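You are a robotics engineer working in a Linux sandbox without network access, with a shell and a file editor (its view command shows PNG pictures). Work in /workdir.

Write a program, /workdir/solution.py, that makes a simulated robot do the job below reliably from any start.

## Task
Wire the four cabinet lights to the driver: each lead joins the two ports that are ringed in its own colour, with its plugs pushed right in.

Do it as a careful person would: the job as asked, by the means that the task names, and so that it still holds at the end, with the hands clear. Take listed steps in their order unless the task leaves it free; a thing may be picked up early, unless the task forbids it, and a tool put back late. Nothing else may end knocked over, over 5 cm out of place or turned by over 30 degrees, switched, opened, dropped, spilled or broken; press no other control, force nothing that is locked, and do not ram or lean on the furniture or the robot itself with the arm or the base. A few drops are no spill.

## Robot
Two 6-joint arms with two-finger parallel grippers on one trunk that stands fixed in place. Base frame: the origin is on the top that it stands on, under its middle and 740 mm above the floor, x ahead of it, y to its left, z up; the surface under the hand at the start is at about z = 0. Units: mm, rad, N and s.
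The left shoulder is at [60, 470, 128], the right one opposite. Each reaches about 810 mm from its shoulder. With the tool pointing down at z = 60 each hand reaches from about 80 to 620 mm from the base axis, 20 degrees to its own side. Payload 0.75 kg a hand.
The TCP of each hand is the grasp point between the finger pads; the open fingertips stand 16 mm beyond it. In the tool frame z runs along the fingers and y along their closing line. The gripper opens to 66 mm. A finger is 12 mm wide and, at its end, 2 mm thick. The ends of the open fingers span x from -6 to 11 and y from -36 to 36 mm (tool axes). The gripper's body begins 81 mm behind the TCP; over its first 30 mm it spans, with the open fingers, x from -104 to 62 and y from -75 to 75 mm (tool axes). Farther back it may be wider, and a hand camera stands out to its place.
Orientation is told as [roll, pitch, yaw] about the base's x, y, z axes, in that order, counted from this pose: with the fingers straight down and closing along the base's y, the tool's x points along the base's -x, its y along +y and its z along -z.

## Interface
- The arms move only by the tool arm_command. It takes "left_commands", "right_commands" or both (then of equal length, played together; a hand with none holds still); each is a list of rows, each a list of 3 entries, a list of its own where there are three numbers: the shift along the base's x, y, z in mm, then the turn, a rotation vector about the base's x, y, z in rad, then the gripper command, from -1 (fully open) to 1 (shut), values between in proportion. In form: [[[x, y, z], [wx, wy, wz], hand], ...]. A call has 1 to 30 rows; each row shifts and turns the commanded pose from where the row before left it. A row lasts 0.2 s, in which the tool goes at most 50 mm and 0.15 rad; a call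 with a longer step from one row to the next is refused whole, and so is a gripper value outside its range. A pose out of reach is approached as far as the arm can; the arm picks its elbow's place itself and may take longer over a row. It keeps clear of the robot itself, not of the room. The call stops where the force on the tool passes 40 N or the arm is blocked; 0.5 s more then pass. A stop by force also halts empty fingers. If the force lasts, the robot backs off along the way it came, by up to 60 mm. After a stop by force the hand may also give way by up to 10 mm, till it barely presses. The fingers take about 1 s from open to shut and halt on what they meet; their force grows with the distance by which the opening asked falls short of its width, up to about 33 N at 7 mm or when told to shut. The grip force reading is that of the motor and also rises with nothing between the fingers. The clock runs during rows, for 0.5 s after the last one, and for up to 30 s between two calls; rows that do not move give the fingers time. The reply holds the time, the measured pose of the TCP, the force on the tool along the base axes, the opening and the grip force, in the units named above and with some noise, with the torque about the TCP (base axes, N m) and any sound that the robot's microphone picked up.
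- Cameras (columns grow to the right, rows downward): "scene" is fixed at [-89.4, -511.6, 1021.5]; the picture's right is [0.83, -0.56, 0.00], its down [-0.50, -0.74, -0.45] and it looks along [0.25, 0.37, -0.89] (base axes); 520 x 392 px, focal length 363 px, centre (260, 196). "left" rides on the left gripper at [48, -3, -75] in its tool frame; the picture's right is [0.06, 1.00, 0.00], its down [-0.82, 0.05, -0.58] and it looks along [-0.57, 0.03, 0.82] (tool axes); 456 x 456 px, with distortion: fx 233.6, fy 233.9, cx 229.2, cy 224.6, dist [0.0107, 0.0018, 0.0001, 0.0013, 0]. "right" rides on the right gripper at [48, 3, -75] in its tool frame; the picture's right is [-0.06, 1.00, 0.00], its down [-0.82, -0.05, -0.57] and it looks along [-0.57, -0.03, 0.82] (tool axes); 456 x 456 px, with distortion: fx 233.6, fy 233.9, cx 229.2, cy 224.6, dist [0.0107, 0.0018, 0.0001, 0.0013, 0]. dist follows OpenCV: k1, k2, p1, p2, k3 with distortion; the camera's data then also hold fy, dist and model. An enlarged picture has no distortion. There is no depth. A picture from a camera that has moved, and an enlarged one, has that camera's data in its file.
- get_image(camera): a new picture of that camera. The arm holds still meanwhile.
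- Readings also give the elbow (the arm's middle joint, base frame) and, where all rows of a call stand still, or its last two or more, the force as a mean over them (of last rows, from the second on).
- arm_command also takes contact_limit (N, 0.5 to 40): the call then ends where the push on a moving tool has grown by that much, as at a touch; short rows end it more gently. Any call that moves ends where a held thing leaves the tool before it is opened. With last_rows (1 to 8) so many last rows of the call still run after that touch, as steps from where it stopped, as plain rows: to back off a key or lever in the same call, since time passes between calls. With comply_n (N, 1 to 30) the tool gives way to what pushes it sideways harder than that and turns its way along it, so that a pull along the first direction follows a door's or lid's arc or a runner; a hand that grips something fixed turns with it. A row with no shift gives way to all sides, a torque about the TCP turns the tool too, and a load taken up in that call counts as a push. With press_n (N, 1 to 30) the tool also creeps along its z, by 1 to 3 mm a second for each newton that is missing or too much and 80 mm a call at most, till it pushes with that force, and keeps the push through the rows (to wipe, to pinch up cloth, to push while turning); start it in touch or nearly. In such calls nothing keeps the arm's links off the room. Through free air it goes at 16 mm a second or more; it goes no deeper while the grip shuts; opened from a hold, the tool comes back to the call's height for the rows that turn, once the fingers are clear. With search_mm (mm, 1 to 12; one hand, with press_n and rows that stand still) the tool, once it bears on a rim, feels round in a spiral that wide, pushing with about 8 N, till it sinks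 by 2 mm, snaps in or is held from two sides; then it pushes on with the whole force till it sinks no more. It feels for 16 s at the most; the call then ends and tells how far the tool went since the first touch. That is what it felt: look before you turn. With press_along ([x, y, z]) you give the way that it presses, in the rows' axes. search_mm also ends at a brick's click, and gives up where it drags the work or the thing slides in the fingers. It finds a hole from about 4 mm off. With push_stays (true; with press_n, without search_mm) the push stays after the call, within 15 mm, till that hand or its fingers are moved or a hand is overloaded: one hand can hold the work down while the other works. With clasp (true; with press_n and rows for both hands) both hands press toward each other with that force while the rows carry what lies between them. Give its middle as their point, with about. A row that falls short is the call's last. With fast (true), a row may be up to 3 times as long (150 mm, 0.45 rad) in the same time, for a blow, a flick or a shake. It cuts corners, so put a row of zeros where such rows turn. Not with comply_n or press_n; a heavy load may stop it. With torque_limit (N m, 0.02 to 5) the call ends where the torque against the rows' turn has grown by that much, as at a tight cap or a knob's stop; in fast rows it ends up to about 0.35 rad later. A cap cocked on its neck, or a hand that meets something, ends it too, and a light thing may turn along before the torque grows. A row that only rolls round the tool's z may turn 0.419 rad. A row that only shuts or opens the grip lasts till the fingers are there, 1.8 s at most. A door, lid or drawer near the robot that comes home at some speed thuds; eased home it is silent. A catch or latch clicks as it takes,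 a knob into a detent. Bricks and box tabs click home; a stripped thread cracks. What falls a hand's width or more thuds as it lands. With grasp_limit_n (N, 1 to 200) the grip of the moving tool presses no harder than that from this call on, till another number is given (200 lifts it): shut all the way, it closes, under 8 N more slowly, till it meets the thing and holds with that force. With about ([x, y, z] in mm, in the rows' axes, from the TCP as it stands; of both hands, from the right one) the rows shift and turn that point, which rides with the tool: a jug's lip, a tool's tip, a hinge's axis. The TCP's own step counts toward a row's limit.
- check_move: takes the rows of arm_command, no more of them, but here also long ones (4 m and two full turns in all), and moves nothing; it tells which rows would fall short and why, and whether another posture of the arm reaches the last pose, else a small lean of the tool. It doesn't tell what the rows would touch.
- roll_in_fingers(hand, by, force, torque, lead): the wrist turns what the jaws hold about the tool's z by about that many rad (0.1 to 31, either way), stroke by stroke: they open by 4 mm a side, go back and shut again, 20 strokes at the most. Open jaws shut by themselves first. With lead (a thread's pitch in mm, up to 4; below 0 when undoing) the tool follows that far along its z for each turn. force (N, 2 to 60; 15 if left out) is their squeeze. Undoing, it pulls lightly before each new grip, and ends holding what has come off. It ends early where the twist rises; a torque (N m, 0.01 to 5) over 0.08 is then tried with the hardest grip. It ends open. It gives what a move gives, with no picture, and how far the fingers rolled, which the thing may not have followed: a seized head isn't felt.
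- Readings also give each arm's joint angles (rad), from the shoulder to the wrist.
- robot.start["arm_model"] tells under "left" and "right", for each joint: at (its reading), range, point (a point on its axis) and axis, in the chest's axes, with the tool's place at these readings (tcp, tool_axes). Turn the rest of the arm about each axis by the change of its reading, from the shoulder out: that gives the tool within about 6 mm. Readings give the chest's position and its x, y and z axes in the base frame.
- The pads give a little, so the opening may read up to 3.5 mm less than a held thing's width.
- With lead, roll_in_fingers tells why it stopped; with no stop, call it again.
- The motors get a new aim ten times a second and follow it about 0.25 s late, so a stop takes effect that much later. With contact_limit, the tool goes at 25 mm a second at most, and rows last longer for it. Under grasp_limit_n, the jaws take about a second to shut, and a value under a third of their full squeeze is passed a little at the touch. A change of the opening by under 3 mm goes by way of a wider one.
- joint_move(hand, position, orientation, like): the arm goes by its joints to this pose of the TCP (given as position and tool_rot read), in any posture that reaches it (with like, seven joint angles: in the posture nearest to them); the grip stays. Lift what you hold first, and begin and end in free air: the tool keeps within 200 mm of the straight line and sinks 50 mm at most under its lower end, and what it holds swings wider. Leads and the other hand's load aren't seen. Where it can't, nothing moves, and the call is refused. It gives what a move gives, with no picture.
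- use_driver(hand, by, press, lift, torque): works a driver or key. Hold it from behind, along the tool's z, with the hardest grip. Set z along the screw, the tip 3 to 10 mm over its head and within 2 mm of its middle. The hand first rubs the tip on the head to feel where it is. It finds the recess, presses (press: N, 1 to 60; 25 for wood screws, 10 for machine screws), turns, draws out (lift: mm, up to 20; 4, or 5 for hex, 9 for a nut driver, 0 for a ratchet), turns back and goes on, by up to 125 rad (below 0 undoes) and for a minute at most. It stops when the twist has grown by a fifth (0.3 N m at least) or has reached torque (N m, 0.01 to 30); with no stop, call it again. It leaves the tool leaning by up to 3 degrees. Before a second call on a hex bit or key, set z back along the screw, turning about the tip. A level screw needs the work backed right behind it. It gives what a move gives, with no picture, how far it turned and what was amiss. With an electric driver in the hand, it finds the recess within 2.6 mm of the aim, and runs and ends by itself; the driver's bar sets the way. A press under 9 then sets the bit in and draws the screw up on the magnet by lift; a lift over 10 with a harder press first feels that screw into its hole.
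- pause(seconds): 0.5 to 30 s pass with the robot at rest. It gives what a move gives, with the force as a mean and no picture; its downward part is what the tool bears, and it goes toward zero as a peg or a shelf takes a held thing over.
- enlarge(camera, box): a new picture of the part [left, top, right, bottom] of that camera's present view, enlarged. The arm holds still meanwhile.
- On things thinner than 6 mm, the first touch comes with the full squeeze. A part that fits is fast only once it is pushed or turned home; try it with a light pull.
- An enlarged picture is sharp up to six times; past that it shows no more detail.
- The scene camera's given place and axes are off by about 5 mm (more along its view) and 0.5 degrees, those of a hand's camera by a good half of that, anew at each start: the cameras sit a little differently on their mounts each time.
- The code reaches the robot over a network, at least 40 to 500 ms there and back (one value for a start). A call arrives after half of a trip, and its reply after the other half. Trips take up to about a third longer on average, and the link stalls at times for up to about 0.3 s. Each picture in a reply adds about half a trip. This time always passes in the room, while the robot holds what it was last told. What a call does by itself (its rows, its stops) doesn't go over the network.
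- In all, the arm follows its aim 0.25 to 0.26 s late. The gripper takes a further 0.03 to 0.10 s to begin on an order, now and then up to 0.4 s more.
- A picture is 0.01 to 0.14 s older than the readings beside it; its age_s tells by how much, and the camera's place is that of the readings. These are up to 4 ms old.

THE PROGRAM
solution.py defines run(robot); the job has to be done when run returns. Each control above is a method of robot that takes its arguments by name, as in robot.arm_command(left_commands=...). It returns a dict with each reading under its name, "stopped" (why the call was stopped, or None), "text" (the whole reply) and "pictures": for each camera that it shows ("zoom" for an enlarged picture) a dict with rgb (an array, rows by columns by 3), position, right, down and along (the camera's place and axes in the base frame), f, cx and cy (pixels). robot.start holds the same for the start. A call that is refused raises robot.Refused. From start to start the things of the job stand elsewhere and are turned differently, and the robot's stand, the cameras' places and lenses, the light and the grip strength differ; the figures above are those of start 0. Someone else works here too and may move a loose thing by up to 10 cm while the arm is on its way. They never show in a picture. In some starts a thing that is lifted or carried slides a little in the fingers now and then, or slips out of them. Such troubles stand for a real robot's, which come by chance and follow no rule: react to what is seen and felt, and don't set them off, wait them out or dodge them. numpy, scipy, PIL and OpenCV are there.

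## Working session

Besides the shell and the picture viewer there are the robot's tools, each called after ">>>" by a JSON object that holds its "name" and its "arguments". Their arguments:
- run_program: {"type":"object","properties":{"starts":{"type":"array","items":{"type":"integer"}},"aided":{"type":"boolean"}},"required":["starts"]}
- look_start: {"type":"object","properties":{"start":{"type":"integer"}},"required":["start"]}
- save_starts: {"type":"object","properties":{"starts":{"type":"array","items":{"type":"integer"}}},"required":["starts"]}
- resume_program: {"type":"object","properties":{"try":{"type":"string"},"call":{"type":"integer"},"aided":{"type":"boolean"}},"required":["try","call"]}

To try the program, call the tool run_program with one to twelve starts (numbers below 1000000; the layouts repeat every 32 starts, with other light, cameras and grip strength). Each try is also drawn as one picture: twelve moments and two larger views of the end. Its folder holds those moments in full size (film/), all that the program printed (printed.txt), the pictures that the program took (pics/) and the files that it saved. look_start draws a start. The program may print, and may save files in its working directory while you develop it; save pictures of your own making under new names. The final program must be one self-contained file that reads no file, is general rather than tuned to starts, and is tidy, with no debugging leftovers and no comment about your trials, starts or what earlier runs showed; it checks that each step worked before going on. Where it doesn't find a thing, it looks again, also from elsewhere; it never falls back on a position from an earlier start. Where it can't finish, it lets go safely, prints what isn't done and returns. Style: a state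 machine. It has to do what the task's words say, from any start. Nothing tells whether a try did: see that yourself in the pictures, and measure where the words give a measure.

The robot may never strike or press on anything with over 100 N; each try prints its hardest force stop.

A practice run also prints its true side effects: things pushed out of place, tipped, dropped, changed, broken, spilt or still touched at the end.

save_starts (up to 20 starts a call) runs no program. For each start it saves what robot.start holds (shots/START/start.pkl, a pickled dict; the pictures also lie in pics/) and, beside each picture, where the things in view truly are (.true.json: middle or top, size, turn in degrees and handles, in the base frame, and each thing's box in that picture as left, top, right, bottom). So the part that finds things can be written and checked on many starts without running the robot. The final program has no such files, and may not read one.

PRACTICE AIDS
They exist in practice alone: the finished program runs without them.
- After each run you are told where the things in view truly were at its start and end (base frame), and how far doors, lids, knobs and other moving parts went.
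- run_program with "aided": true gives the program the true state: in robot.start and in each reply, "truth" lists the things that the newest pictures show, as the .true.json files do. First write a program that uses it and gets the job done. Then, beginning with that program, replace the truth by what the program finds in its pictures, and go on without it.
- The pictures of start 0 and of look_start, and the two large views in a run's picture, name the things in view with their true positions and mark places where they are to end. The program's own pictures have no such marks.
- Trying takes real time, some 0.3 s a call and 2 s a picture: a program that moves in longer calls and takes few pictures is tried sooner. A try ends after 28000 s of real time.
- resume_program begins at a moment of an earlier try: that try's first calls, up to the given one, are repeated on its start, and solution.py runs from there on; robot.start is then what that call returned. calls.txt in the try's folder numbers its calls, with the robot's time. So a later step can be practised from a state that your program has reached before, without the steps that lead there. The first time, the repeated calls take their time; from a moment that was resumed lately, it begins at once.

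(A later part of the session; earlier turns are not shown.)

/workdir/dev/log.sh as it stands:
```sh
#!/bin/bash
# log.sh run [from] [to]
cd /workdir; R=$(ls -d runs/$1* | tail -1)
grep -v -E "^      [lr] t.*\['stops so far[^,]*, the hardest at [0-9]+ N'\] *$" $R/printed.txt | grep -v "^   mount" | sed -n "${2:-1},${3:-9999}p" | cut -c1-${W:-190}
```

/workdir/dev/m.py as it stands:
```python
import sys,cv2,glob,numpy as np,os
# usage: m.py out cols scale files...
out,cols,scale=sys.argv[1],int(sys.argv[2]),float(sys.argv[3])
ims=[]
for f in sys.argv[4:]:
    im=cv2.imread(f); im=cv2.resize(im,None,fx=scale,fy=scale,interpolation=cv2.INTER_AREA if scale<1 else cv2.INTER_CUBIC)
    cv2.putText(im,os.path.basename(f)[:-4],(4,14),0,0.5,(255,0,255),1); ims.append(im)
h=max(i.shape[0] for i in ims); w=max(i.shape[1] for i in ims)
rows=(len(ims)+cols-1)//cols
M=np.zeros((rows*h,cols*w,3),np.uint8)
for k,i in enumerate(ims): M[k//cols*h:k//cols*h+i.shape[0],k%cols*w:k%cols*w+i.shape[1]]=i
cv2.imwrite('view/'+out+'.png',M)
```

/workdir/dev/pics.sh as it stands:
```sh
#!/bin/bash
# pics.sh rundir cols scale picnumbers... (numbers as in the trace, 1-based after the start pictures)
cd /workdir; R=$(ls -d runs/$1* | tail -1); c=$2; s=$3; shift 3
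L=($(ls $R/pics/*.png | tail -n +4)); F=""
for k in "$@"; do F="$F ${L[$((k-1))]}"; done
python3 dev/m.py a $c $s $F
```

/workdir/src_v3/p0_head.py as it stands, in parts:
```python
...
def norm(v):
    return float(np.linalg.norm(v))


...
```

```bash
cd /workdir; for s in 0 1 2 3 4 5; do echo "start $s: $(stat -c %y runs/020_start$s/printed.txt | cut -c12-19) $(stat -c %y runs/020_start$s/solution.py | cut -c12-19) $(ls runs/020_start$s/pics/*.png | wc -l)"; done; stat -c %y solution.py; for s in 2 3 4; do echo "--- $s"; grep -E "SEATED|height_in|heard|Setback|== regrip|== lay_down|socket" runs/020_start$s/printed.txt | sed -E "s/'stopped in row.*//; s/the (left|right) tool went since the first touch/went/" | cut -c1-140; done
```

```text
start 0: 04:12:31 03:40:32 187
start 1: 04:34:07 03:39:59 285
start 2: 04:10:12 03:39:59 192
start 3: 04:19:46 03:39:59 214
start 4: 04:16:58 03:39:59 206
start 5: 04:06:39 03:40:29 171
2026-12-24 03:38:28.047179514 +0000
--- 2
      l t82 n6 [285.9  18.5  64.1] F [1.1 1.9 4.7] gap 11.2 q5 0.48 ['went: [0.0, -0.5, -5.9]', 'heard: snap', 
    SEATED red off along -2.3 across -0.7 h -10.9
    height_in_port -0.4
      l t160 n6 [333.6 154.   55. ] F [ 0.3 -0.3 -0.6] gap 11.5 q5 1.12 ['went: [0.2, 0.3, -5.2]', 'heard: snap', 
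    SEATED red off along -0.9 across -0.5 h -10.4
    height_in_port -0.4
      l t230 n6 [358.   51.3  56.2] F [ 3.1 -2.3 -0.2] gap 11.2 q5 1.49 ['went: [0.0, -0.3, -5.2]', 'heard: snap', 
    SEATED yellow off along -0.9 across -0.6 h -10.1
    height_in_port -0.3
== lay_down t270 pic76 left yellow 0
      l t332 n6 [255.8  60.2  57.6] F [0.6 1.5 0.3] gap 11.5 q5 1.04 ['went: [-0.3, -0.1, -4.9]', 'heard: snap', 
    SEATED yellow off along -2.1 across -0.2 h -11.0
    SEATED blue off along -10.3 across 0.3 h -7.3
    height_in_port 4.1
== regrip t417 pic108 right blue 2
    height_in_port 4.2
    height_in_port 4.3
    height_in_port 4.1
    height_in_port 4.1
    SEATED blue off along -11.1 across 1.7 h -8.7
    height_in_port 5.1
== regrip t434 pic113 right blue 2
    height_in_port 5.3
    height_in_port 4.9
    height_in_port 5.0
    height_in_port 5.1
    SEATED blue off along -10.2 across 1.8 h -10.9
    height_in_port 2.8
== regrip t450 pic118 right blue 2
    height_in_port 2.9
    height_in_port 2.8
    height_in_port 2.8
    height_in_port 2.8
    SEATED blue off along -9.1 across 1.8 h -9.1
    height_in_port 2.5
== regrip t466 pic123 right blue 2
    height_in_port 2.7
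    height_in_port 2.3
    height_in_port 2.4
    height_in_port 2.5
      r t478 n6 [285.5 -42.9  61.8] F [ -9.7 -18.3  24.9] gap 11.5 q5 0.52 ['heard: snap']
    SEATED blue off along -8.8 across 1.9 h -9.3
    height_in_port 1.1
      r t552 n6 [ 391.6 -157.9   53.2] F [-1.3  0.3 -0.3] gap 11.5 q5 1.38 ['went: [0.1, 0.0, -4.7]', 'heard: snap', 
    SEATED blue off along -3.3 across 2.0 h -10.6
    height_in_port -0.1
      r t642 n6 [361.1 -54.1  53.7] F [0.3 1.4 1.4] gap 11.5 q5 0.46 ['went: [0.0, 0.4, -7.0]', 'heard: snap', 
    SEATED green off along -3.4 across 1.1 h -10.6
    height_in_port -0.5
      r t704 n6 [295.5 -88.2  66.1] F [ 1.5 -1.  -0.8] gap 11.5 q5 0.73 ['went: [0.0, 0.1, -5.0]', 'heard: snap', 
    SEATED green off along -2.3 across -0.6 h -10.9
    height_in_port -0.5
    height_in_port -2.7
--- 3
      l t85 n6 [244.4  57.5  69. ] F [ 0.9 -0.3 -2.3] gap 11.5 q5 0.63 ['went: [-0.2, 1.9, -7.1]', 'heard: snap', 
    SEATED red off along -1.6 across -4.0 h -9.3
    height_in_port -0.5
      l t156 n6 [330.5 172.8  68.4] F [ 1.8 -0.9 -0.6] gap 11.3 q5 1.44 ['went: [-0.1, 0.2, -5.0]', 'heard: snap', 
    SEATED red off along -0.8 across -1.8 h -10.0
    height_in_port None
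      l t238 n6 [323.3  72.3  69.4] F [-1.2 -0.6 -0.5] gap 11.3 q5 1.83 ['went: [-0.2, 0.0, -4.6]', 'heard: snap', 
    SEATED yellow off along 1.3 across -1.7 h -9.0
    height_in_port 0.5
== lay_down t280 pic74 left yellow 0
      l t339 n6 [245.7 115.7  62.9] F [-1.   0.   1.3] gap 11.5 q5 0.94 ['went: [0.1, -0.3, -5.7]', 'heard: snap', 
    SEATED yellow off along -1.9 across -0.2 h -9.9
    height_in_port 0.2
      r t422 n6 [208.2  -9.6  53.8] F [0.5 0.7 2.7] gap 11.5 q5 0.27 ['went: [-0.1, 1.0, -7.1]', 'heard: snap', 
    SEATED blue off along -5.1 across -0.5 h -11.2
    height_in_port 0.2
      r t490 n6 [ 266.1 -145.1   38.4] F [ 0.4  0.7 -0.9] gap 11.5 q5 1.06 ['went: [0.0, -0.1, -4.9]', 'heard: snap', 
    SEATED blue off along -5.2 across 1.9 h -10.7
    height_in_port -0.7
Setback: the green plug didn't find its hole
      r t645 n6 [299.  -38.   37.4] F [5.2 5.2 0.9] gap 11.3 q5 1.78 ['went: [-0.2, -0.1, -3.9]', 'heard: snap', 
    SEATED green off along -0.3 across 2.5 h -10.3
    height_in_port -0.5
Setback: the green port is out of reach
Setback: the green port is out of reach
Setback: a move of the right arm ended early
== lay_down t726 pic178 right green 3
Setback: a move of the right arm ended early
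Setback: a move of the right arm ended early
      r t847 n6 [199.5 -32.3  70.1] F [ 0.9 -1.3  0. ] gap 11.5 q5 1.24 ['went: [-0.2, -0.1, -5.8]', 'heard: snap', 
    SEATED green off along -1.4 across -0.4 h -10.9
    height_in_port -0.3
    height_in_port -0.0
--- 4
      l t95 n6 [242.7  41.9  66.7] F [ 0.9 -1.  -1.9] gap 11.5 q5 0.67 ['went: [-0.4, -0.9, -6.7]', 'heard: snap', 
    SEATED red off along -2.4 across 0.6 h -9.4
    height_in_port 0.5
== lay_down t139 pic38 left red 4
      l t196 n6 [346.1 146.8  60.8] F [-2.   0.9  0.8] gap 11.7 q5 1.49 ['went: [-0.1, -0.1, -5.2]', 'heard: snap', 
    SEATED red off along -0.8 across 1.9 h -9.4
    height_in_port -0.2
      l t270 n6 [323.2  45.5  61.6] F [-0.5  0.4 -1. ] gap 11.7 q5 1.77 ['went: [0.1, 0.2, -5.7]', 'heard: snap', 
    SEATED yellow off along -0.9 across 1.8 h -9.7
    height_in_port -0.5
== lay_down t308 pic76 left yellow 0
      l t365 n6 [247.7  96.5  60.8] F [-0.6 -1.2  1.3] gap 11.5 q5 0.85 ['went: [0.0, -0.2, -5.0]', 'heard: snap', 
    SEATED yellow off along -1.2 across 0.4 h -9.2
    height_in_port -0.1
    SEATED blue off along -2.6 across -2.4 h -8.1
== lay_down t512 pic117 right blue 7
      r t578 n6 [ 270.7 -162.1   52.7] F [ 0.  -0.6 -1.1] gap 11.7 q5 1.01 ['went: [0.1, 0.1, -4.8]', 'heard: snap', 
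    SEATED blue off along -3.3 across -2.5 h -10.6
    height_in_port -0.6
Setback: something keeps the hand from the green port
      r t699 n6 [297.1 -55.6  55.2] F [1.  2.1 1.3] gap 11.4 q5 1.78 ['went: [0.0, 0.3, -6.0]', 'heard: snap', 
    SEATED green off along -2.2 across -1.9 h -9.9
    height_in_port -0.0
      r t767 n6 [199.1 -67.4  61.6] F [ 1.3 -0.8  1.3] gap 11.7 q5 0.89 ['went: [0.0, 0.1, -4.8]', 'heard: snap', 
    SEATED green off along -0.5 across -0.6 h -9.1
    height_in_port -0.4
    height_in_port 2.8
== regrip t805 pic179 right blue 2
    height_in_port 3.0
    height_in_port 0.7
    height_in_port 2.4
      r t817 n6 [231.2 -14.9  66.5] F [ 6.9  2.7 24.3] gap 13.1 q5 1.69 ['heard: snap']
    SEATED blue off along -2.2 across -1.4 h -6.0
    height_in_port 3.1
== regrip t846 pic187 right blue 2
    height_in_port -0.5
    height_in_port -0.4
    SEATED blue off along -2.2 across -1.1 h -5.9
```

```bash
cd /workdir; dev/pics.sh 020_start0 4 0.7 160 162 163 166 167 168 170 171 172 173 174 175; cp view/a.png view/b.png; dev/log.sh 020_start0 | grep -n -A32 "find.*green 3" | cut -c1-150 | head -36;  dev/log.sh 020_start2 | grep -A16 "carry.*blue 2" | cut -c1-150; dev/log.sh 020_start4 | grep -A18 "carry.*blue 2" | cut -c1-150
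```

```text
240:== find t627 pic146 right green 3
241-   spot green []
242-   spot green []
243-   spot green []
244-   spot green []
245-   spot green []
246-   spot green [Plug([ 338.2 -251.3    0.1] brg -90 dip -4 q0.92)]
247-== approach t669 pic154 right green 3
248-   again Plug([ 339.5 -245.6    3.3] brg -91 dip 5 q0.81) tool [ 336.3 -239.5   92.9]
249-    angle 12
250-== grasp t683 pic155 right green 3
251-   again Plug([ 341.1 -245.4    6.8] brg -91 dip 1 q0.71) tool [ 339.7 -229.7   37.1]
252-   again Plug([ 341.8 -244.8    6.3] brg -91 dip -1 q0.83) tool [ 340.8 -228.2   17.7]
253-   again Plug([ 342.1 -245.4    6.3] brg -91 dip -1 q0.88) tool [ 341.5 -228.3   17.4]
254-   again Plug([ 341.9 -245.     6.6] brg -91 dip -0 q0.84) tool [ 341.6 -228.1   17.5]
255-   grip held [13.9 -0.1 14.1] ang 19.2 ahead 4.8 q0.88 True
256-== carry t694 pic160 right green 3
257-   grip held [10.9 -0.2 18.5] ang 20.0 ahead 3.5 q0.83 True
258-== align t700 pic161 right green 3
259-    port [185.1 -16.   39.6] q0.74 off along -3.1 across 0.6 h 49.4 az -140 held [12.7 -0.1 15.8] ang 19.9 ahead 4.2 q0.74
260-    port [188.3 -12.9  43.6] q0.80 off along -0.4 across 0.8 h 14.9 az -140 held [10.7 -0.3 18.7] ang 20.1 ahead 3.3 q0.80
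261-    port [188.2 -12.1  43.9] q0.74 off along -0.5 across 1.8 h 3.5 az -140 held [11.1  0.1 18. ] ang 20.1 ahead 3.4 q0.77
262-    port [188.1 -12.2  44. ] q0.74 off along -1.7 across 2.1 h 2.7 az -140 held [11.  -0.5 18.3] ang 20.0 ahead 3.5 q0.78
263-    port [187.8 -12.7  43.9] q0.67 off along -1.0 across 0.2 h 3.6 az -140 held [10.9 -0.3 18.4] ang 20.0 ahead 3.4 q0.77
264-== insert t717 pic166 right green 3
265-    port [187.7 -12.4  43.9] q0.48 off along -0.8 across 1.1 h 0.3 az -140 held [10.9 -0.4 18.4] ang 20.0 ahead 3.4 q0.78
266-    port [187.5 -12.6  44. ] q0.54 off along -0.8 across 0.9 h 0.2 az -140 held [11.1 -0.4 18.1] ang 20.0 ahead 3.5 q0.78
267-    port [186.9 -12.8  44. ] q0.48 off along -4.2 across -0.6 h 0.3 az -140 held [10.3  0.1 19. ] ang 20.1 ahead 3.0 q0.69
268-    port [186.5 -13.5  44.1] q0.54 off along -5.7 across -1.2 h 0.3 az -140 held [10.1  0.1 19.2] ang 20.2 ahead 3.0 q0.71
269-== push t729 pic170 right green 3
270-      r t747 n6 [176.5 -21.9  64.6] F [ 0.3 -2.3  9.6] gap 11.5 q5 0.99 ['the right tool went since the first touch: [0.2, -3.6, -5.8]']
271-    port [186.5 -13.5  44.1] q0.54 off along -3.6 across 1.0 h -5.4 az -140 held [10.1  0.1 19.2] ang 20.2 ahead 3.0 q0.71
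272-      r t752 n6 [179.2 -19.1  58.6] F [  1.7 -10.7  24.7] gap 11.7 q5 1.02 
== carry t375 pic100 right blue 2
   grip held [11.6 -0.2 19.8] ang 40.9 ahead 5.4 q0.92 True
== align t387 pic101 right blue 2
    port [289.1 -43.6  38.4] q1.00 off along 8.1 across 9.1 h 38.0 az -90 held [11.3 -0.3 20.3] ang 40.9 ahead 5.6 q0.74
    port [286.1 -41.2  39.8] q0.81 off along 3.6 across 0.6 h 18.4 az -90 held [11.5  0.1 19.8] ang 40.9 ahead 5.4 q0.90
    port [285.6 -40.7  40.4] q0.70 off along 1.0 across -1.0 h 4.4 az -90 held [11.3  0.1 20.3] ang 40.8 ahead 5.6 q0.97
== insert t393 pic104 right blue 2
    port [285.4 -40.5  40.5] q0.63 off along -0.1 across -0.2 h -1.9 az -90 held [11.7  0.1 19.4] ang 41.0 ahead 5.3 q0.94
    port [285.6 -40.4  40.3] q0.52 off along -0.4 across 0.2 h -3.2 az -90 held [11.5 -0.2 19.6] ang 41.1 ahead 5.3 q0.90
== push t397 pic106 right blue 2
      r t407 n6 [286.1 -40.4  64. ] F [-1.2 -0.2 -2.8] gap 11.5 q5 0.48 ['the right tool went since the first touch: [0.4, 5.6, -3.6]', 'stopped in ro
    port [285.8 -40.4  40.4] q0.61 off along -11.8 across 0.6 h -6.7 az -90 held [ 8.2 -0.4 22.9] ang 41.0 ahead 5.0 q0.70
      r t412 n6 [284.9 -44.   63.1] F [-8.4 -9.5 22.7] gap 11.8 q5 0.52 
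    SEATED blue off along -10.3 across 0.3 h -7.3
== release t412 pic107 right blue 2
    height_in_port 4.1
== regrip t417 pic108 right blue 2
== carry t417 pic99 right blue 2
   grip held [10.4 -0.2 19.1] ang 40.7 ahead 4.2 q0.81 True
== align t429 pic100 right blue 2
    port [224.7 -14.4  44.9] q0.59 off along -8.0 across 4.5 h 39.8 az -80 held [11.  -0.2 17.3] ang 40.7 ahead 3.4 q0.92
    port [226.4 -19.6  46.3] q0.37 off along -7.1 across 1.8 h 15.4 az -80 held [10.2  0.  19.5] ang 40.8 ahead 4.3 q0.88
    port [225.8 -17.2  43. ] q0.39 off along 0.7 across 1.3 h 6.8 az -80 held [10.3 -0.1 19.3] ang 40.8 ahead 4.2 q0.88
== insert t439 pic103 right blue 2
    port [226.1 -17.1  43.3] q0.41 off along 3.6 across -3.0 h -0.6 az -80 held [12.2  0.3 16.7] ang 40.8 ahead 3.9 q0.72
    port [226.1 -17.1  43.3] q0.41 off along -1.2 across 0.2 h -3.2 az -80 held [10.6 -0.2 18.9] ang 40.8 ahead 4.1 q0.71
== push t445 pic105 right blue 2
      r t464 n6 [223.4 -24.9  65.2] F [2.8 7.6 7.6] gap 11.7 q5 0.58 ['the right tool went since the first touch: [-1.2, -0.3, -4.4]']
    port [226.1 -17.1  43.3] q0.41 off along -3.2 across -0.3 h -7.6 az -80 held [10.1 -0.1 19.2] ang 40.7 ahead 4.0 q0.74
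      r t468 n6 [225.2 -24.   64.6] F [ -6.7 -14.4  26.6] gap 11.7 q5 0.59 
    SEATED blue off along -2.6 across -2.4 h -8.1
== release t468 pic106 right blue 2
== survey t475 pic107 right blue 2
   panel (array([275.9,   8.7,   4. ]), -105, 'yrbgrygb')
== choose t483 pic108 right blue 2
== find t483 pic108 right blue 7
```

View /workdir/view/b.png

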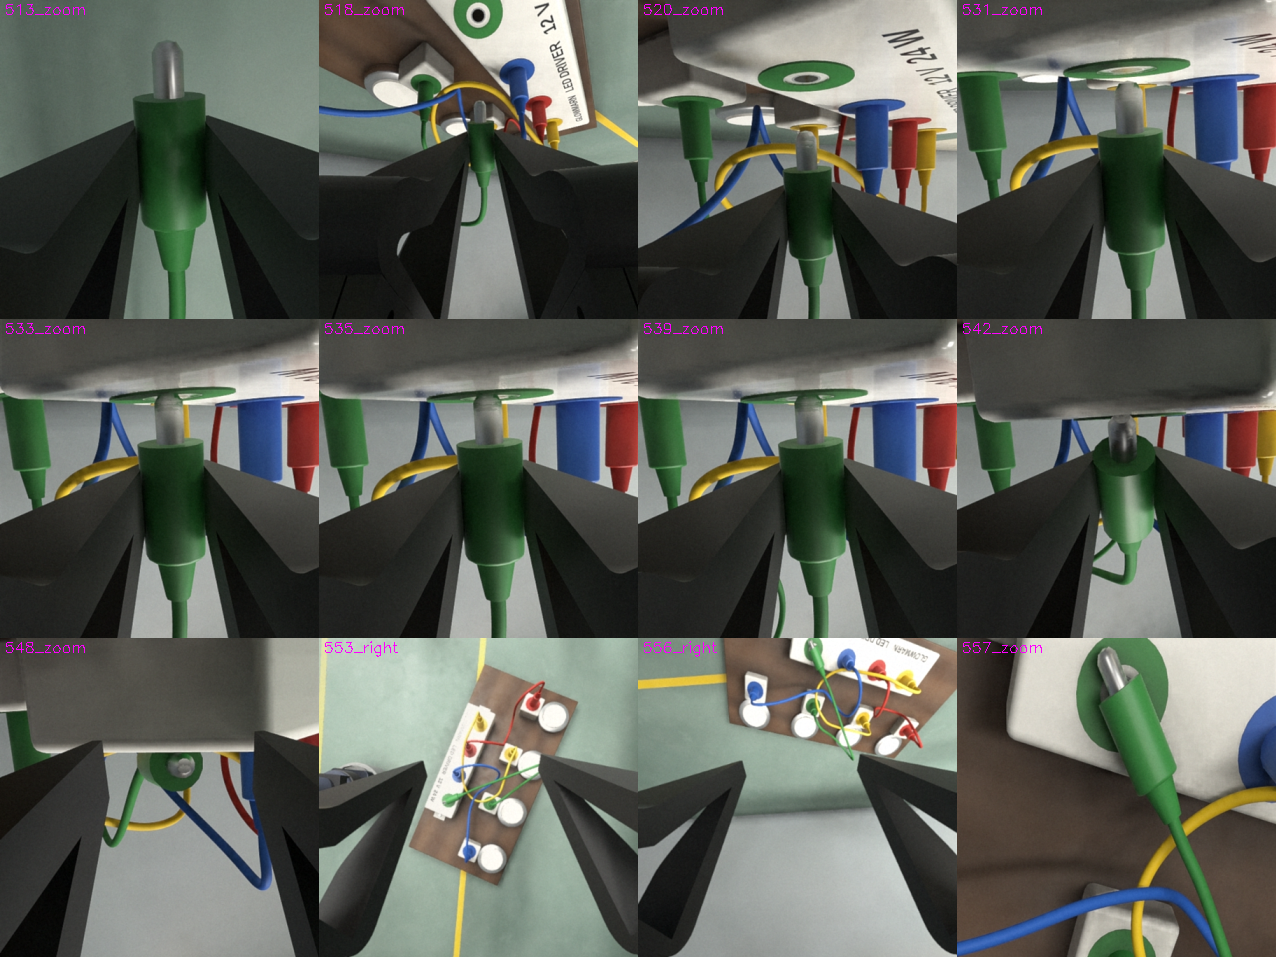

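```bash
cd /workdir; cat > dev/brief.sh <<'E'
#!/bin/bash
# brief.sh run from to : compact log
cd /workdir; R=$(ls -d runs/$1* | tail -1)
sed -n "${2:-1},${3:-9999}p" $R/printed.txt | grep -v "^   mount" | sed -E "s/'stopped in row [0-9]+ \((left|right) hand\): it sank.*//; s/the (left|right) tool went since the first touch/went/; s/Plug\(//g; s/ held \[[^]]*\]//; s/ +/ /g; s/\[ /[/g; s/\.[0-9]([] ])/\1/g; s/\.([] ])/\1/g" | cut -c1-${W:-130}
E
chmod +x dev/brief.sh; dev/brief.sh 020_start1 178 420 | grep -v "spot .* \[\]" | awk 'BEGIN{p=""} {k=$1; if (k=="port" && p=="port") {last=$0; next} if (last!="") print last; last=""; print; p=k}' | cut -c1-110
```

```text
== approach t485 pic110 right blue 7
 again [146 -111 6] brg -111 dip 28 q0.96) tool [163 -87 104]
 angle 0
== grasp t497 pic111 right blue 7
 again [150 -113 7] brg -112 dip 32 q1.00) tool [150 -102 45]
 again [151 -114 8] brg -112 dip 26 q0.83) tool [150 -103 27]
 again [151 -114 8] brg -112 dip 26 q0.85) tool [150 -108 23]
 again [151 -115 9] brg -113 dip 25 q0.85) tool [150 -105 22]
 again [151 -114 9] brg -112 dip 24 q0.85) tool [150 -105 22]
 again [152 -114 9] brg -114 dip 25 q0.85) tool [152 -105 22]
 grip ang -0 ahead 6 q0.73 False
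== lay_down t517 pic118 right blue 7
 angle 30
== grasp t536 pic118 right blue 7
Setback: the blue plug isn't where it was
== recover t536 pic120 right blue 7
== survey t540 pic120 right blue 7
 panel (array([248.5, 0 , 5]), -84, 'yrbgrygb')
== choose t547 pic121 right blue 7
== find t547 pic121 right blue 7
 spot blue [[125 -149 3] brg -112 dip 4 q0.92)]
== approach t554 pic123 right blue 7
 again [119 -156 6] brg -113 dip -0 q1.00) tool [133 -139 90]
 angle 0
== grasp t564 pic124 right blue 7
 again [121 -158 9] brg -113 dip 0 q0.74) tool [124 -139 39]
 again [122 -158 9] brg -113 dip -3 q0.96) tool [127 -146 21]
 again [123 -157 7] brg -113 dip -1 q0.96) tool [129 -146 19]
 again [122 -157 8] brg -113 dip -3 q0.90) tool [130 -143 18]
 again [122 -157 8] brg -113 dip -3 q0.96) tool [128 -143 18]
 grip ang -0 ahead 6 q0.85 False
== lay_down t578 pic130 right blue 7
 angle 30
== grasp t595 pic130 right blue 7
Setback: the blue plug isn't where it was
== recover t595 pic132 right blue 7
== survey t599 pic132 right blue 7
 panel (array([248.3, -0.3, 5]), -84, 'yrbgrygb')
== choose t606 pic133 right blue 7
== find t606 pic133 right blue 7
 spot blue [[100 -172 2] brg -116 dip 5 q1.00)]
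== approach t611 pic135 right blue 7
 again [107 -172 4] brg -117 dip 3 q0.94) tool [106 -156 91]
 angle 12
== grasp t622 pic136 right blue 7
 again [108 -172 7] brg -117 dip 2 q1.00) tool [115 -156 39]
 again [108 -172 9] brg -117 dip -6 q0.88) tool [115 -156 18]
 again [108 -172 8] brg -117 dip 0 q0.81) tool [116 -155 17]
 again [108 -172 8] brg -117 dip -1 q0.68) tool [116 -157 17]
 grip ang 13 ahead 5 q0.88 False
== lay_down t634 pic141 right blue 7
 angle 30
== grasp t654 pic141 right blue 7
Setback: the blue plug isn't where it was
== recover t654 pic143 right blue 7
== survey t658 pic143 right blue 7
 panel (array([248.2, 0.1, 6 ]), -84, 'yrbgrygb')
== choose t665 pic144 right blue 7
== find t665 pic144 right blue 7
 spot blue [[99 -172 2] brg -118 dip 6 q1.00)]
== approach t669 pic146 right blue 7
 again [101 -170 6] brg -118 dip -1 q1.00) tool [103 -156 90]
 angle 12
== grasp t680 pic147 right blue 7
 again [102 -170 7] brg -118 dip 4 q1.00) tool [110 -154 38]
 again [103 -170 8] brg -118 dip -5 q0.96) tool [110 -154 20]
 again [103 -170 8] brg -118 dip 1 q0.72) tool [110 -155 17]
 grip ang 18 ahead 3 q0.88 True
== carry t690 pic151 right blue 7
 grip ang 19 ahead 3 q0.98 True
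== align t696 pic152 right blue 7
 port [303 -141 39 ] q0.43 off along -12 across -15 h 47 az -50 ang 19 ahead 4 q0.89
 port [310 -143 39] q0.57 off along 0 across -1 h 5 az -50 ang 19 ahead 3 q0.94
== insert t716 pic157 right blue 7
 port [310 -143 39] q0.57 off along -0 across -0 h -0 az -50 ang 19 ahead 3 q0.90
 port [302 -132 36] q0.43 off along -2 across 0 h -2 az -50 ang 19 ahead 3 q0.96
== push t727 pic161 right blue 7
 r t745 n6 [306 -134 52] F [-1 -1 0] gap 11 q5 1.47 ['went: [-3.7, 4.5, -6]', 
 port [302 -132 36] q0.43 off along -8 across -0 h -9 az -50 ang 19 ahead 3 q0.96
 r t750 n6 [306 -134 51] F [-6 -4 26] gap 11 q5 1.46 
 SEATED blue off along -7 across 1 h -11.5
== release t750 pic162 right blue 7
 socket shows
== survey t757 pic163 right blue 7
 panel (array([252.7, 6.6, 4 ]), -85, 'yrbgrygb')
== choose t764 pic164 right blue 7
== find t764 pic164 right blue 7
 spot blue [[302 -125 37] brg -25 dip 17 q0.99)]
== approach t781 pic168 right blue 7
 again [294 -130 37] brg -26 dip 14 q0.90) tool [288 -117 129]
 angle 40
== grasp t791 pic169 right blue 7
 again [295 -135 38] brg -26 dip 14 q0.91) tool [275 -120 72]
 again [295 -136 38 ] brg -26 dip 13 q0.84) tool [275 -126 53]
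 again [295 -136 38] brg -26 dip 12 q0.82) tool [278 -127 51]
 again [295 -136 37] brg -26 dip 16 q0.84) tool [277 -127 48]
 grip ang 39 ahead 5 q0.71 True
== carry t804 pic174 right blue 7
 grip ang 42 ahead 5 q0.96 True
== align t810 pic175 right blue 7
 port [303 -140 39] q0.83 off along -11 across -12 h 41 az -80 ang 42 ahead 6 q0.75
 port [308 -141 40 ] q0.74 off along -1 across -1 h 3 az -80 ang 42 ahead 5 q0.96
== insert t827 pic180 right blue 7
 port [309 -141 40 ] q0.69 off along -2 across 0 h -1 az -80 ang 42 ahead 5 q0.91
 port [309 -141 39] q0.70 off along -1 across 0 h -2 az -80 ang 42 ahead 5 q0.95
== push t831 pic182 right blue 7
 r t836 n6 [312 -146 59] F [-0 -0 0] gap 11 q5 0.87 ['went: [0.0, -0.2, -5]', 'heard: snap', 
 SEATED blue off along 0 across 2 h -11.5
== release t836 pic182 right blue 7
 height_in_port -0.4
== survey t843 pic183 right blue 7
 panel (array([248.8, 0.8, 7]), -84, 'yrbgrygb')
== choose t851 pic184 right blue 7
== find t851 pic184 right green 6
 spot green [[352 -349 7] brg 107 dip 6 q0.98), [312 -362 8] brg 109 dip 6 q0.96)]
== approach t856 pic186 right green 6
 again [358 -352 8] brg 108 dip -1 q0.69) tool [357 -371 92]
 angle 40
== grasp t866 pic187 right green 6
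 again [361 -353 7] brg 108 dip -3 q0.80) tool [363 -376 38]
 again [362 -353 7] brg 108 dip -0 q0.77) tool [367 -373 15]
 grip ang 40 ahead 5 q0.68 True
== carry t874 pic190 right green 6
 grip ang 43 ahead 4 q0.71 True
== align t889 pic191 right green 6
 port [287 -42 40] q0.74 off along -10 across -9 h 36 az -30 ang 43 ahead 5 q0.80
 port [288 -41 40] q0.59 off along -1 across -0 h 3 az -30 ang 43 ahead 6 q0.65
== insert t912 pic196 right green 6
 port [288 -40 40] q0.43 off along -0 across -2 h -2 az -30 ang 43 ahead 6 q0.65
== push t916 pic197 right green 6
 r t935 n6 [302 -49 67] F [-12 -12 11] gap 11 q5 1.58 ['went: [0.0, -0.3, -0]']
 port [289 -40 40] q0.43 off along 3 across -3 h -0 az -30 ang 43 ahead 3 q0.66
Setback: the green plug didn't find its hole
== recover t935 pic198 right green 6
 grip ang 41 ahead 5 q0.59 True
== carry t940 pic199 right green 6
 grip ang 43 ahead 3 q0.67 True
== align t950 pic200 right green 6
 port [282 -37 38 ] q0.78 off along -5 across 6 h 62 az -140 ang 43 ahead 4 q0.68
 port [285 -42 37] q0.46 off along 1 across -0 h 3 az -140 ang 43 ahead 4 q0.75
== insert t963 pic203 right green 6
 port [285 -42 37] q0.46 off along -0 across -2 h -1 az -140 ang 43 ahead 4 q0.75
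 port [285 -42 37] q0.46 off along -2 across -2 h -1 az -140 ang 43 ahead 4 q0.75
== push t975 pic207 right green 6
 r t994 n6 [279 -44 57] F [5 10 5] gap 11 q5 0.35 ['went: [-1.6, 3.3, -6]']
 port [285 -42 37] q0.46 off along -3 across -4 h -8 az -140 ang 43 ahead 4 q0.75
 r t999 n6 [278 -47 52] F [-4 -12 26] gap 11 q5 0.33 
 SEATED green off along -1 across -2 h -14.0
== release t999 pic208 right green 6
== survey t1007 pic209 right green 6
 panel (array([243.2, 5.2, 6 ]), -84, 'yrbgrygb')
 socket shows
== choose t1014 pic211 right green 6
== find t1014 pic211 right green 6
 spot green [[321 -215 10] brg -69 dip 8 q0.95)]
== approach t1024 pic215 right green 6
 again [301 -224 7] brg -70 dip 13 q0.92) tool [317 -205 102]
 angle 0
== grasp t1040 pic216 right green 6
 again [304 -227 7] brg -71 dip 13 q0.98) tool [297 -213 42]
 again [305 -228 8] brg -71 dip 12 q0.85) tool [300 -217 21]
 again [305 -228 9 ] brg -71 dip 11 q0.88) tool [300 -218 19]
 again [305 -228 8] brg -71 dip 11 q0.85) tool [300 -218 19]
 again [305 -228 8] brg -71 dip 11 q0.85) tool [301 -217 19]
 grip ang -0 ahead 5 q0.80 False
== lay_down t1054 pic222 right green 6
 angle 40
== grasp t1074 pic222 right green 6
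 again [212 -266 1] brg -89 dip 22 q0.75) tool [212 -254 20]
 again [215 -264 11] brg -106 dip -3 q0.67) tool [212 -247 19]
 r t1080 n5 [218 -244 32] F [3 7 -1] gap 27 q5 1.50 ['stopped in row 5 (right hand): the force on the tool pas
Setback: a move of the right arm ended early
== recover t1080 pic224 right green 6
== survey t1083 pic224 right green 6
 panel (array([248.2, -0.5, 6]), -84, 'yrbgrygb')
== choose t1090 pic225 right green 6
== find t1090 pic225 right green 6
 spot green [[207 -257 2] brg -104 dip 28 q0.85)]
== approach t1095 pic227 right green 6
 again [215 -258 4] brg -103 dip 31 q0.84) tool [214 -238 96]
 angle 40
== grasp t1108 pic228 right green 6
 again [216 -259 5] brg -103 dip 28 q0.95) tool [217 -242 45]
 again [216 -259 4] brg -104 dip 29 q0.94) tool [221 -243 24]
 again [216 -259 4] brg -104 dip 29 q0.88) tool [220 -242 22]
 again [216 -259 5] brg -104 dip 28 q0.90) tool [220 -243 20]
 grip ang 38 ahead 5 q0.88 True
== carry t1120 pic233 right green 6
 grip ang 39 ahead 4 q0.92 True
== align t1131 pic234 right green 6
 port [286 -43 39] q0.85 off along -14 across -8 h 33 az -10 ang 39 ahead 6 q0.74
 port [288 -42 40] q0.74 off along 0 across -0 h 4 az -10 ang 39 ahead 4 q0.82
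== insert t1143 pic237 right green 6
 port [288 -42 40] q0.70 off along 0 across 1 h 4 az -10 ang 39 ahead 4 q0.84
 port [288 -42 40 ] q0.69 off along -0 across -0 h -2 az -10 ang 39 ahead 4 q0.85
== push t1153 pic241 right green 6
 r t1158 n6 [295 -42 59] F [-2 -1 0] gap 11 q5 1.86 ['went: [0.2, 0.2, -5]', 'heard: snap', 
 SEATED green off along 1 across -0 h -10.9
== release t1158 pic241 right green 6
 height_in_port -0.6
== survey t1165 pic242 right green 6
 panel (array([249.1, -0.1, 6]), -84, 'yrbgrygb')
== choose t1174 pic243 right green 6
== find t1174 pic243 right green 3
 spot green [[301 -63 23] brg 62 dip -3 q0.86), [310 -37 45] brg -46 dip 21 q0.74)]
== approach t1187 pic247 right green 3
 again [283 -74 11] brg 62 dip -1 q0.96) tool [298 -22 124]
 r t1202 n30 [267 -110 45] F [4 5 3] gap 26 q5 0.19 ['heard: pop']
 r t1209 n30 [253 -87 55] F [2 -2 0] gap 27 q5 0.25 ['heard: pop']
 angle 40
== grasp t1210 pic248 right green 3
 again [248 -68 23] brg 51 dip 1 q0.75) tool [252 -89 53]
 r t1225 n23 [231 -78 59] F [0 1 -0] gap 26 q5 0.16 ['stopped in row 22 (right hand): the force on the tool pa
Setback: a move of the right arm ended early
```

```bash
cd /workdir; dev/pics.sh 020_start1 4 0.7 108 111 118 120 122 131 184 191 196 198 200 207 208 210 243 248
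```

```text
(no output)
```

View /workdir/view/a.png

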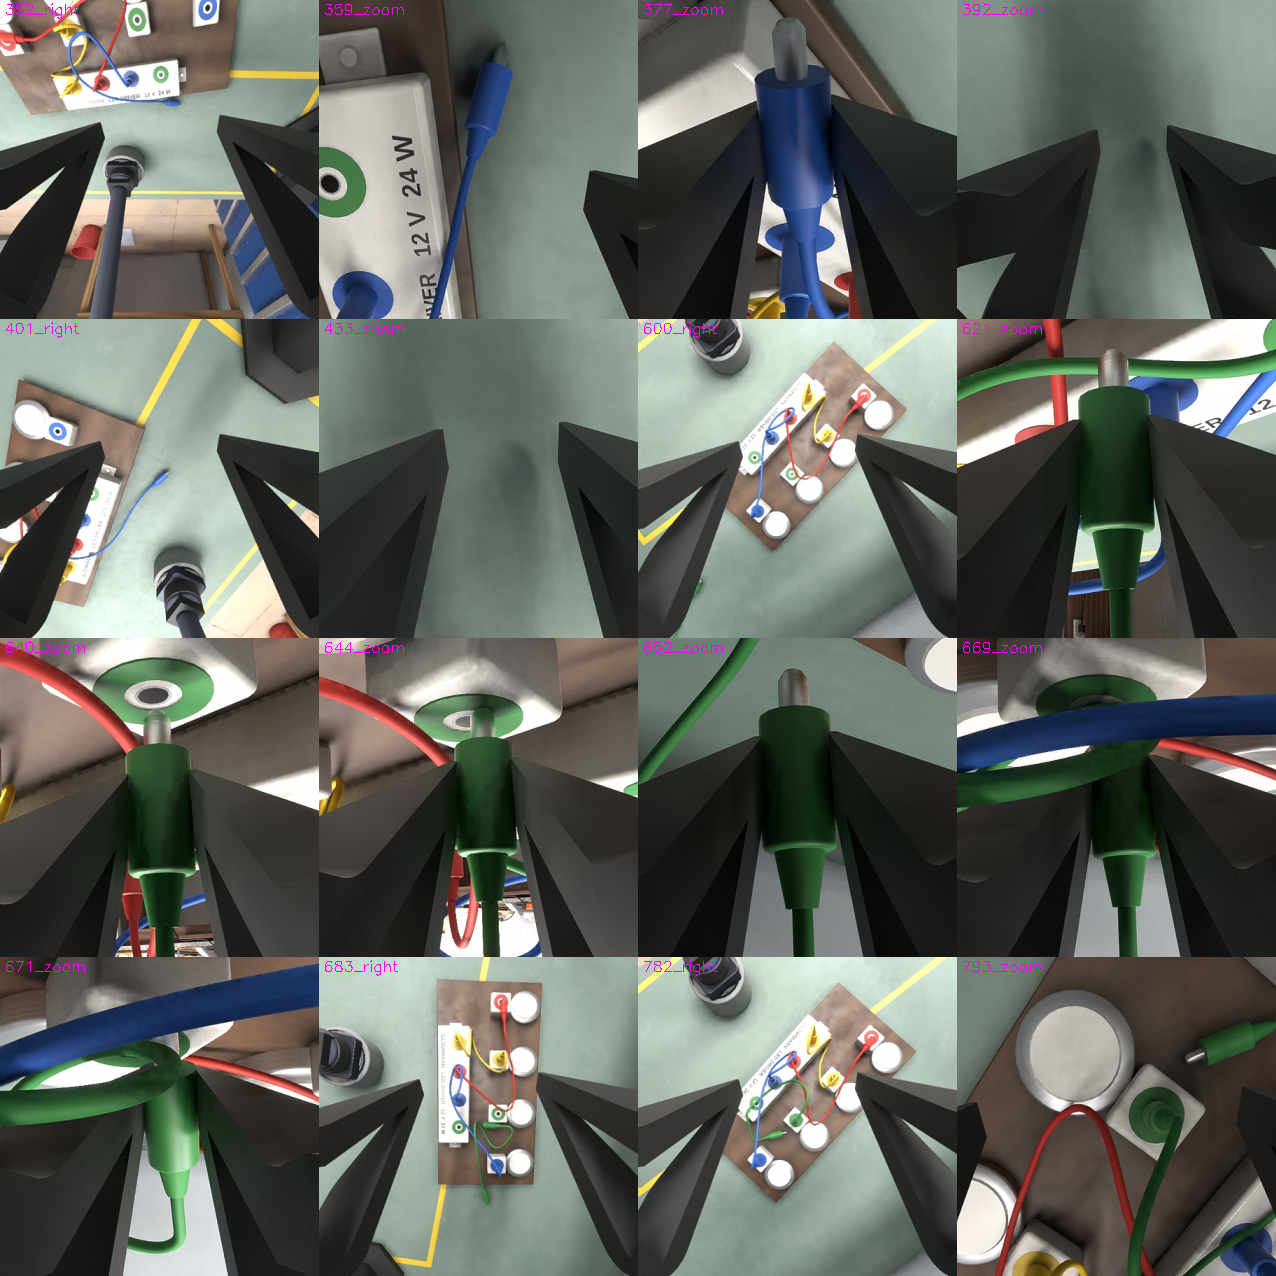

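```bash
cd /workdir; cat > dev/stat2.py <<'E'
import re,glob,sys,numpy as np
PORTS = np.array([[u, -50.0] for u in (-75, -25, 25, 75)] + [[u, 23.0] for u in (-150, -50, 50, 150)])
def nums(s): return [float(x) for x in re.findall(r'-?\d+\.?\d*',s)]
for R in sorted(sum([glob.glob('runs/%s*'%a) for a in sys.argv[1:]],[])):
    seat={}; az=None; out=[]; idx=None; done=set(); rec=None
    for l in open(R+'/printed.txt'):
        if l.startswith('== '): w=l.split(); st=w[1]; side=w[4]; col=w[5]; idx=w[6]
        if l.startswith('   panel (a'): n=nums(l); org=np.array(n[:2]); yaw=np.radians(n[3])
        if l.startswith('    port'): az=nums(l.split(' az ')[1])[0]
        if 'SEATED' in l and col not in seat: seat[col]=(int(idx),az)
        if l.startswith('   again') and st=='approach' and col in seat and col not in done:
            n=nums(l); done.add(col); way=1 if side=='left' else -1
            Rm=np.array([[np.cos(yaw),-np.sin(yaw)],[np.sin(yaw),np.cos(yaw)]]); loc=(np.array(n[:2])-org)@Rm; a=PORTS[seat[col][0]]
            b=(n[3]-np.degrees(yaw)-90)*way; b=(b+180)%360-180
            rec='%s p%d az%4d -> out %4d fwd %4d dist %3d brg %4d dip %3d'%(R[5:8]+'/'+R.split('start')[1],seat[col][0],abs(seat[col][1]),-loc[0]*way,loc[1],np.linalg.norm(loc-a),b,n[4])
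        if l.startswith('    angle') and rec: print(rec,l.strip()); rec=None
E
python3 dev/stat2.py 018 019 020 | sed 's/az/az /' | sort -k2,2 -k4,4n | awk '{$2=($2=="p1"||$2=="p2")?"drv":"lgt"; print}' | sort -k2,2 -k4,4n | column -t; grep -n -B1 -A2 "SEATED red" runs/020_start1/printed.txt | cut -c1-200
```

```text
40-      l t103 n6 [197.6  26.   60.1] F [-2.1  1.6 -0.8] gap 11.6 q5 0.68 ['the left tool went since the first touch: [-0.2, 0.7, -7.1]', 'heard: snap', 'stopped in row 6 (left hand): it sank and bea
41:    SEATED red off along -4.0 across -0.3 h -9.4
42-== release t103 pic26 left red 1
43-    height_in_port -0.3
--
74-      l t205 n6 [245.9 137.8  44.6] F [-4.3  2.5 26.2] gap 11.6 q5 1.10 
75:    SEATED red off along -7.3 across -4.8 h -14.2
76-== release t205 pic52 left red 4
77-== survey t212 pic53 left red 4bash: column: command not found
```

```bash
cd /workdir; ls; ls src dev; wc -l src/*; cat dev/build.sh
```

```text
__pycache__
dev
pics
runs
shots
solution.py
src
src_old
src_v2
src_v3
start0
view
dev:
base.py
brief.sh
build.sh
e1.py
e2.py
e3.py
e4.py
e5.py
e6.py
ecommon.py
kin.py
last.sh
lib.py
log.sh
m.py
mont.py
pics.sh
spy.py
stat2.py
sum.sh
t1.py
t10.py
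t11.py
t12.py
t13.py
t14.py
t15.py
t16.py
t17.py
t18.py
t19.py
t2.py
t20.py
t3.py
t4.py
t5.py
t6.py
t7.py
t8.py
t9.py

src:
p0_head.py
p1_vision.py
p1b_panel.py
p2_arm.py
p3_room.py
p4_job.py
p9_dev.py
   73 src/p0_head.py
  315 src/p1_vision.py
  206 src/p1b_panel.py
  240 src/p2_arm.py
  128 src/p3_room.py
  588 src/p4_job.py
   61 src/p9_dev.py
 1611 total
#!/bin/bash
cd /workdir; if [ "$1" = final ]; then cat src/p[0-8]*.py > solution.py; else cat src/p*.py $1 > solution.py; fi; python3 -m py_compile solution.py && wc -l solution.py
```

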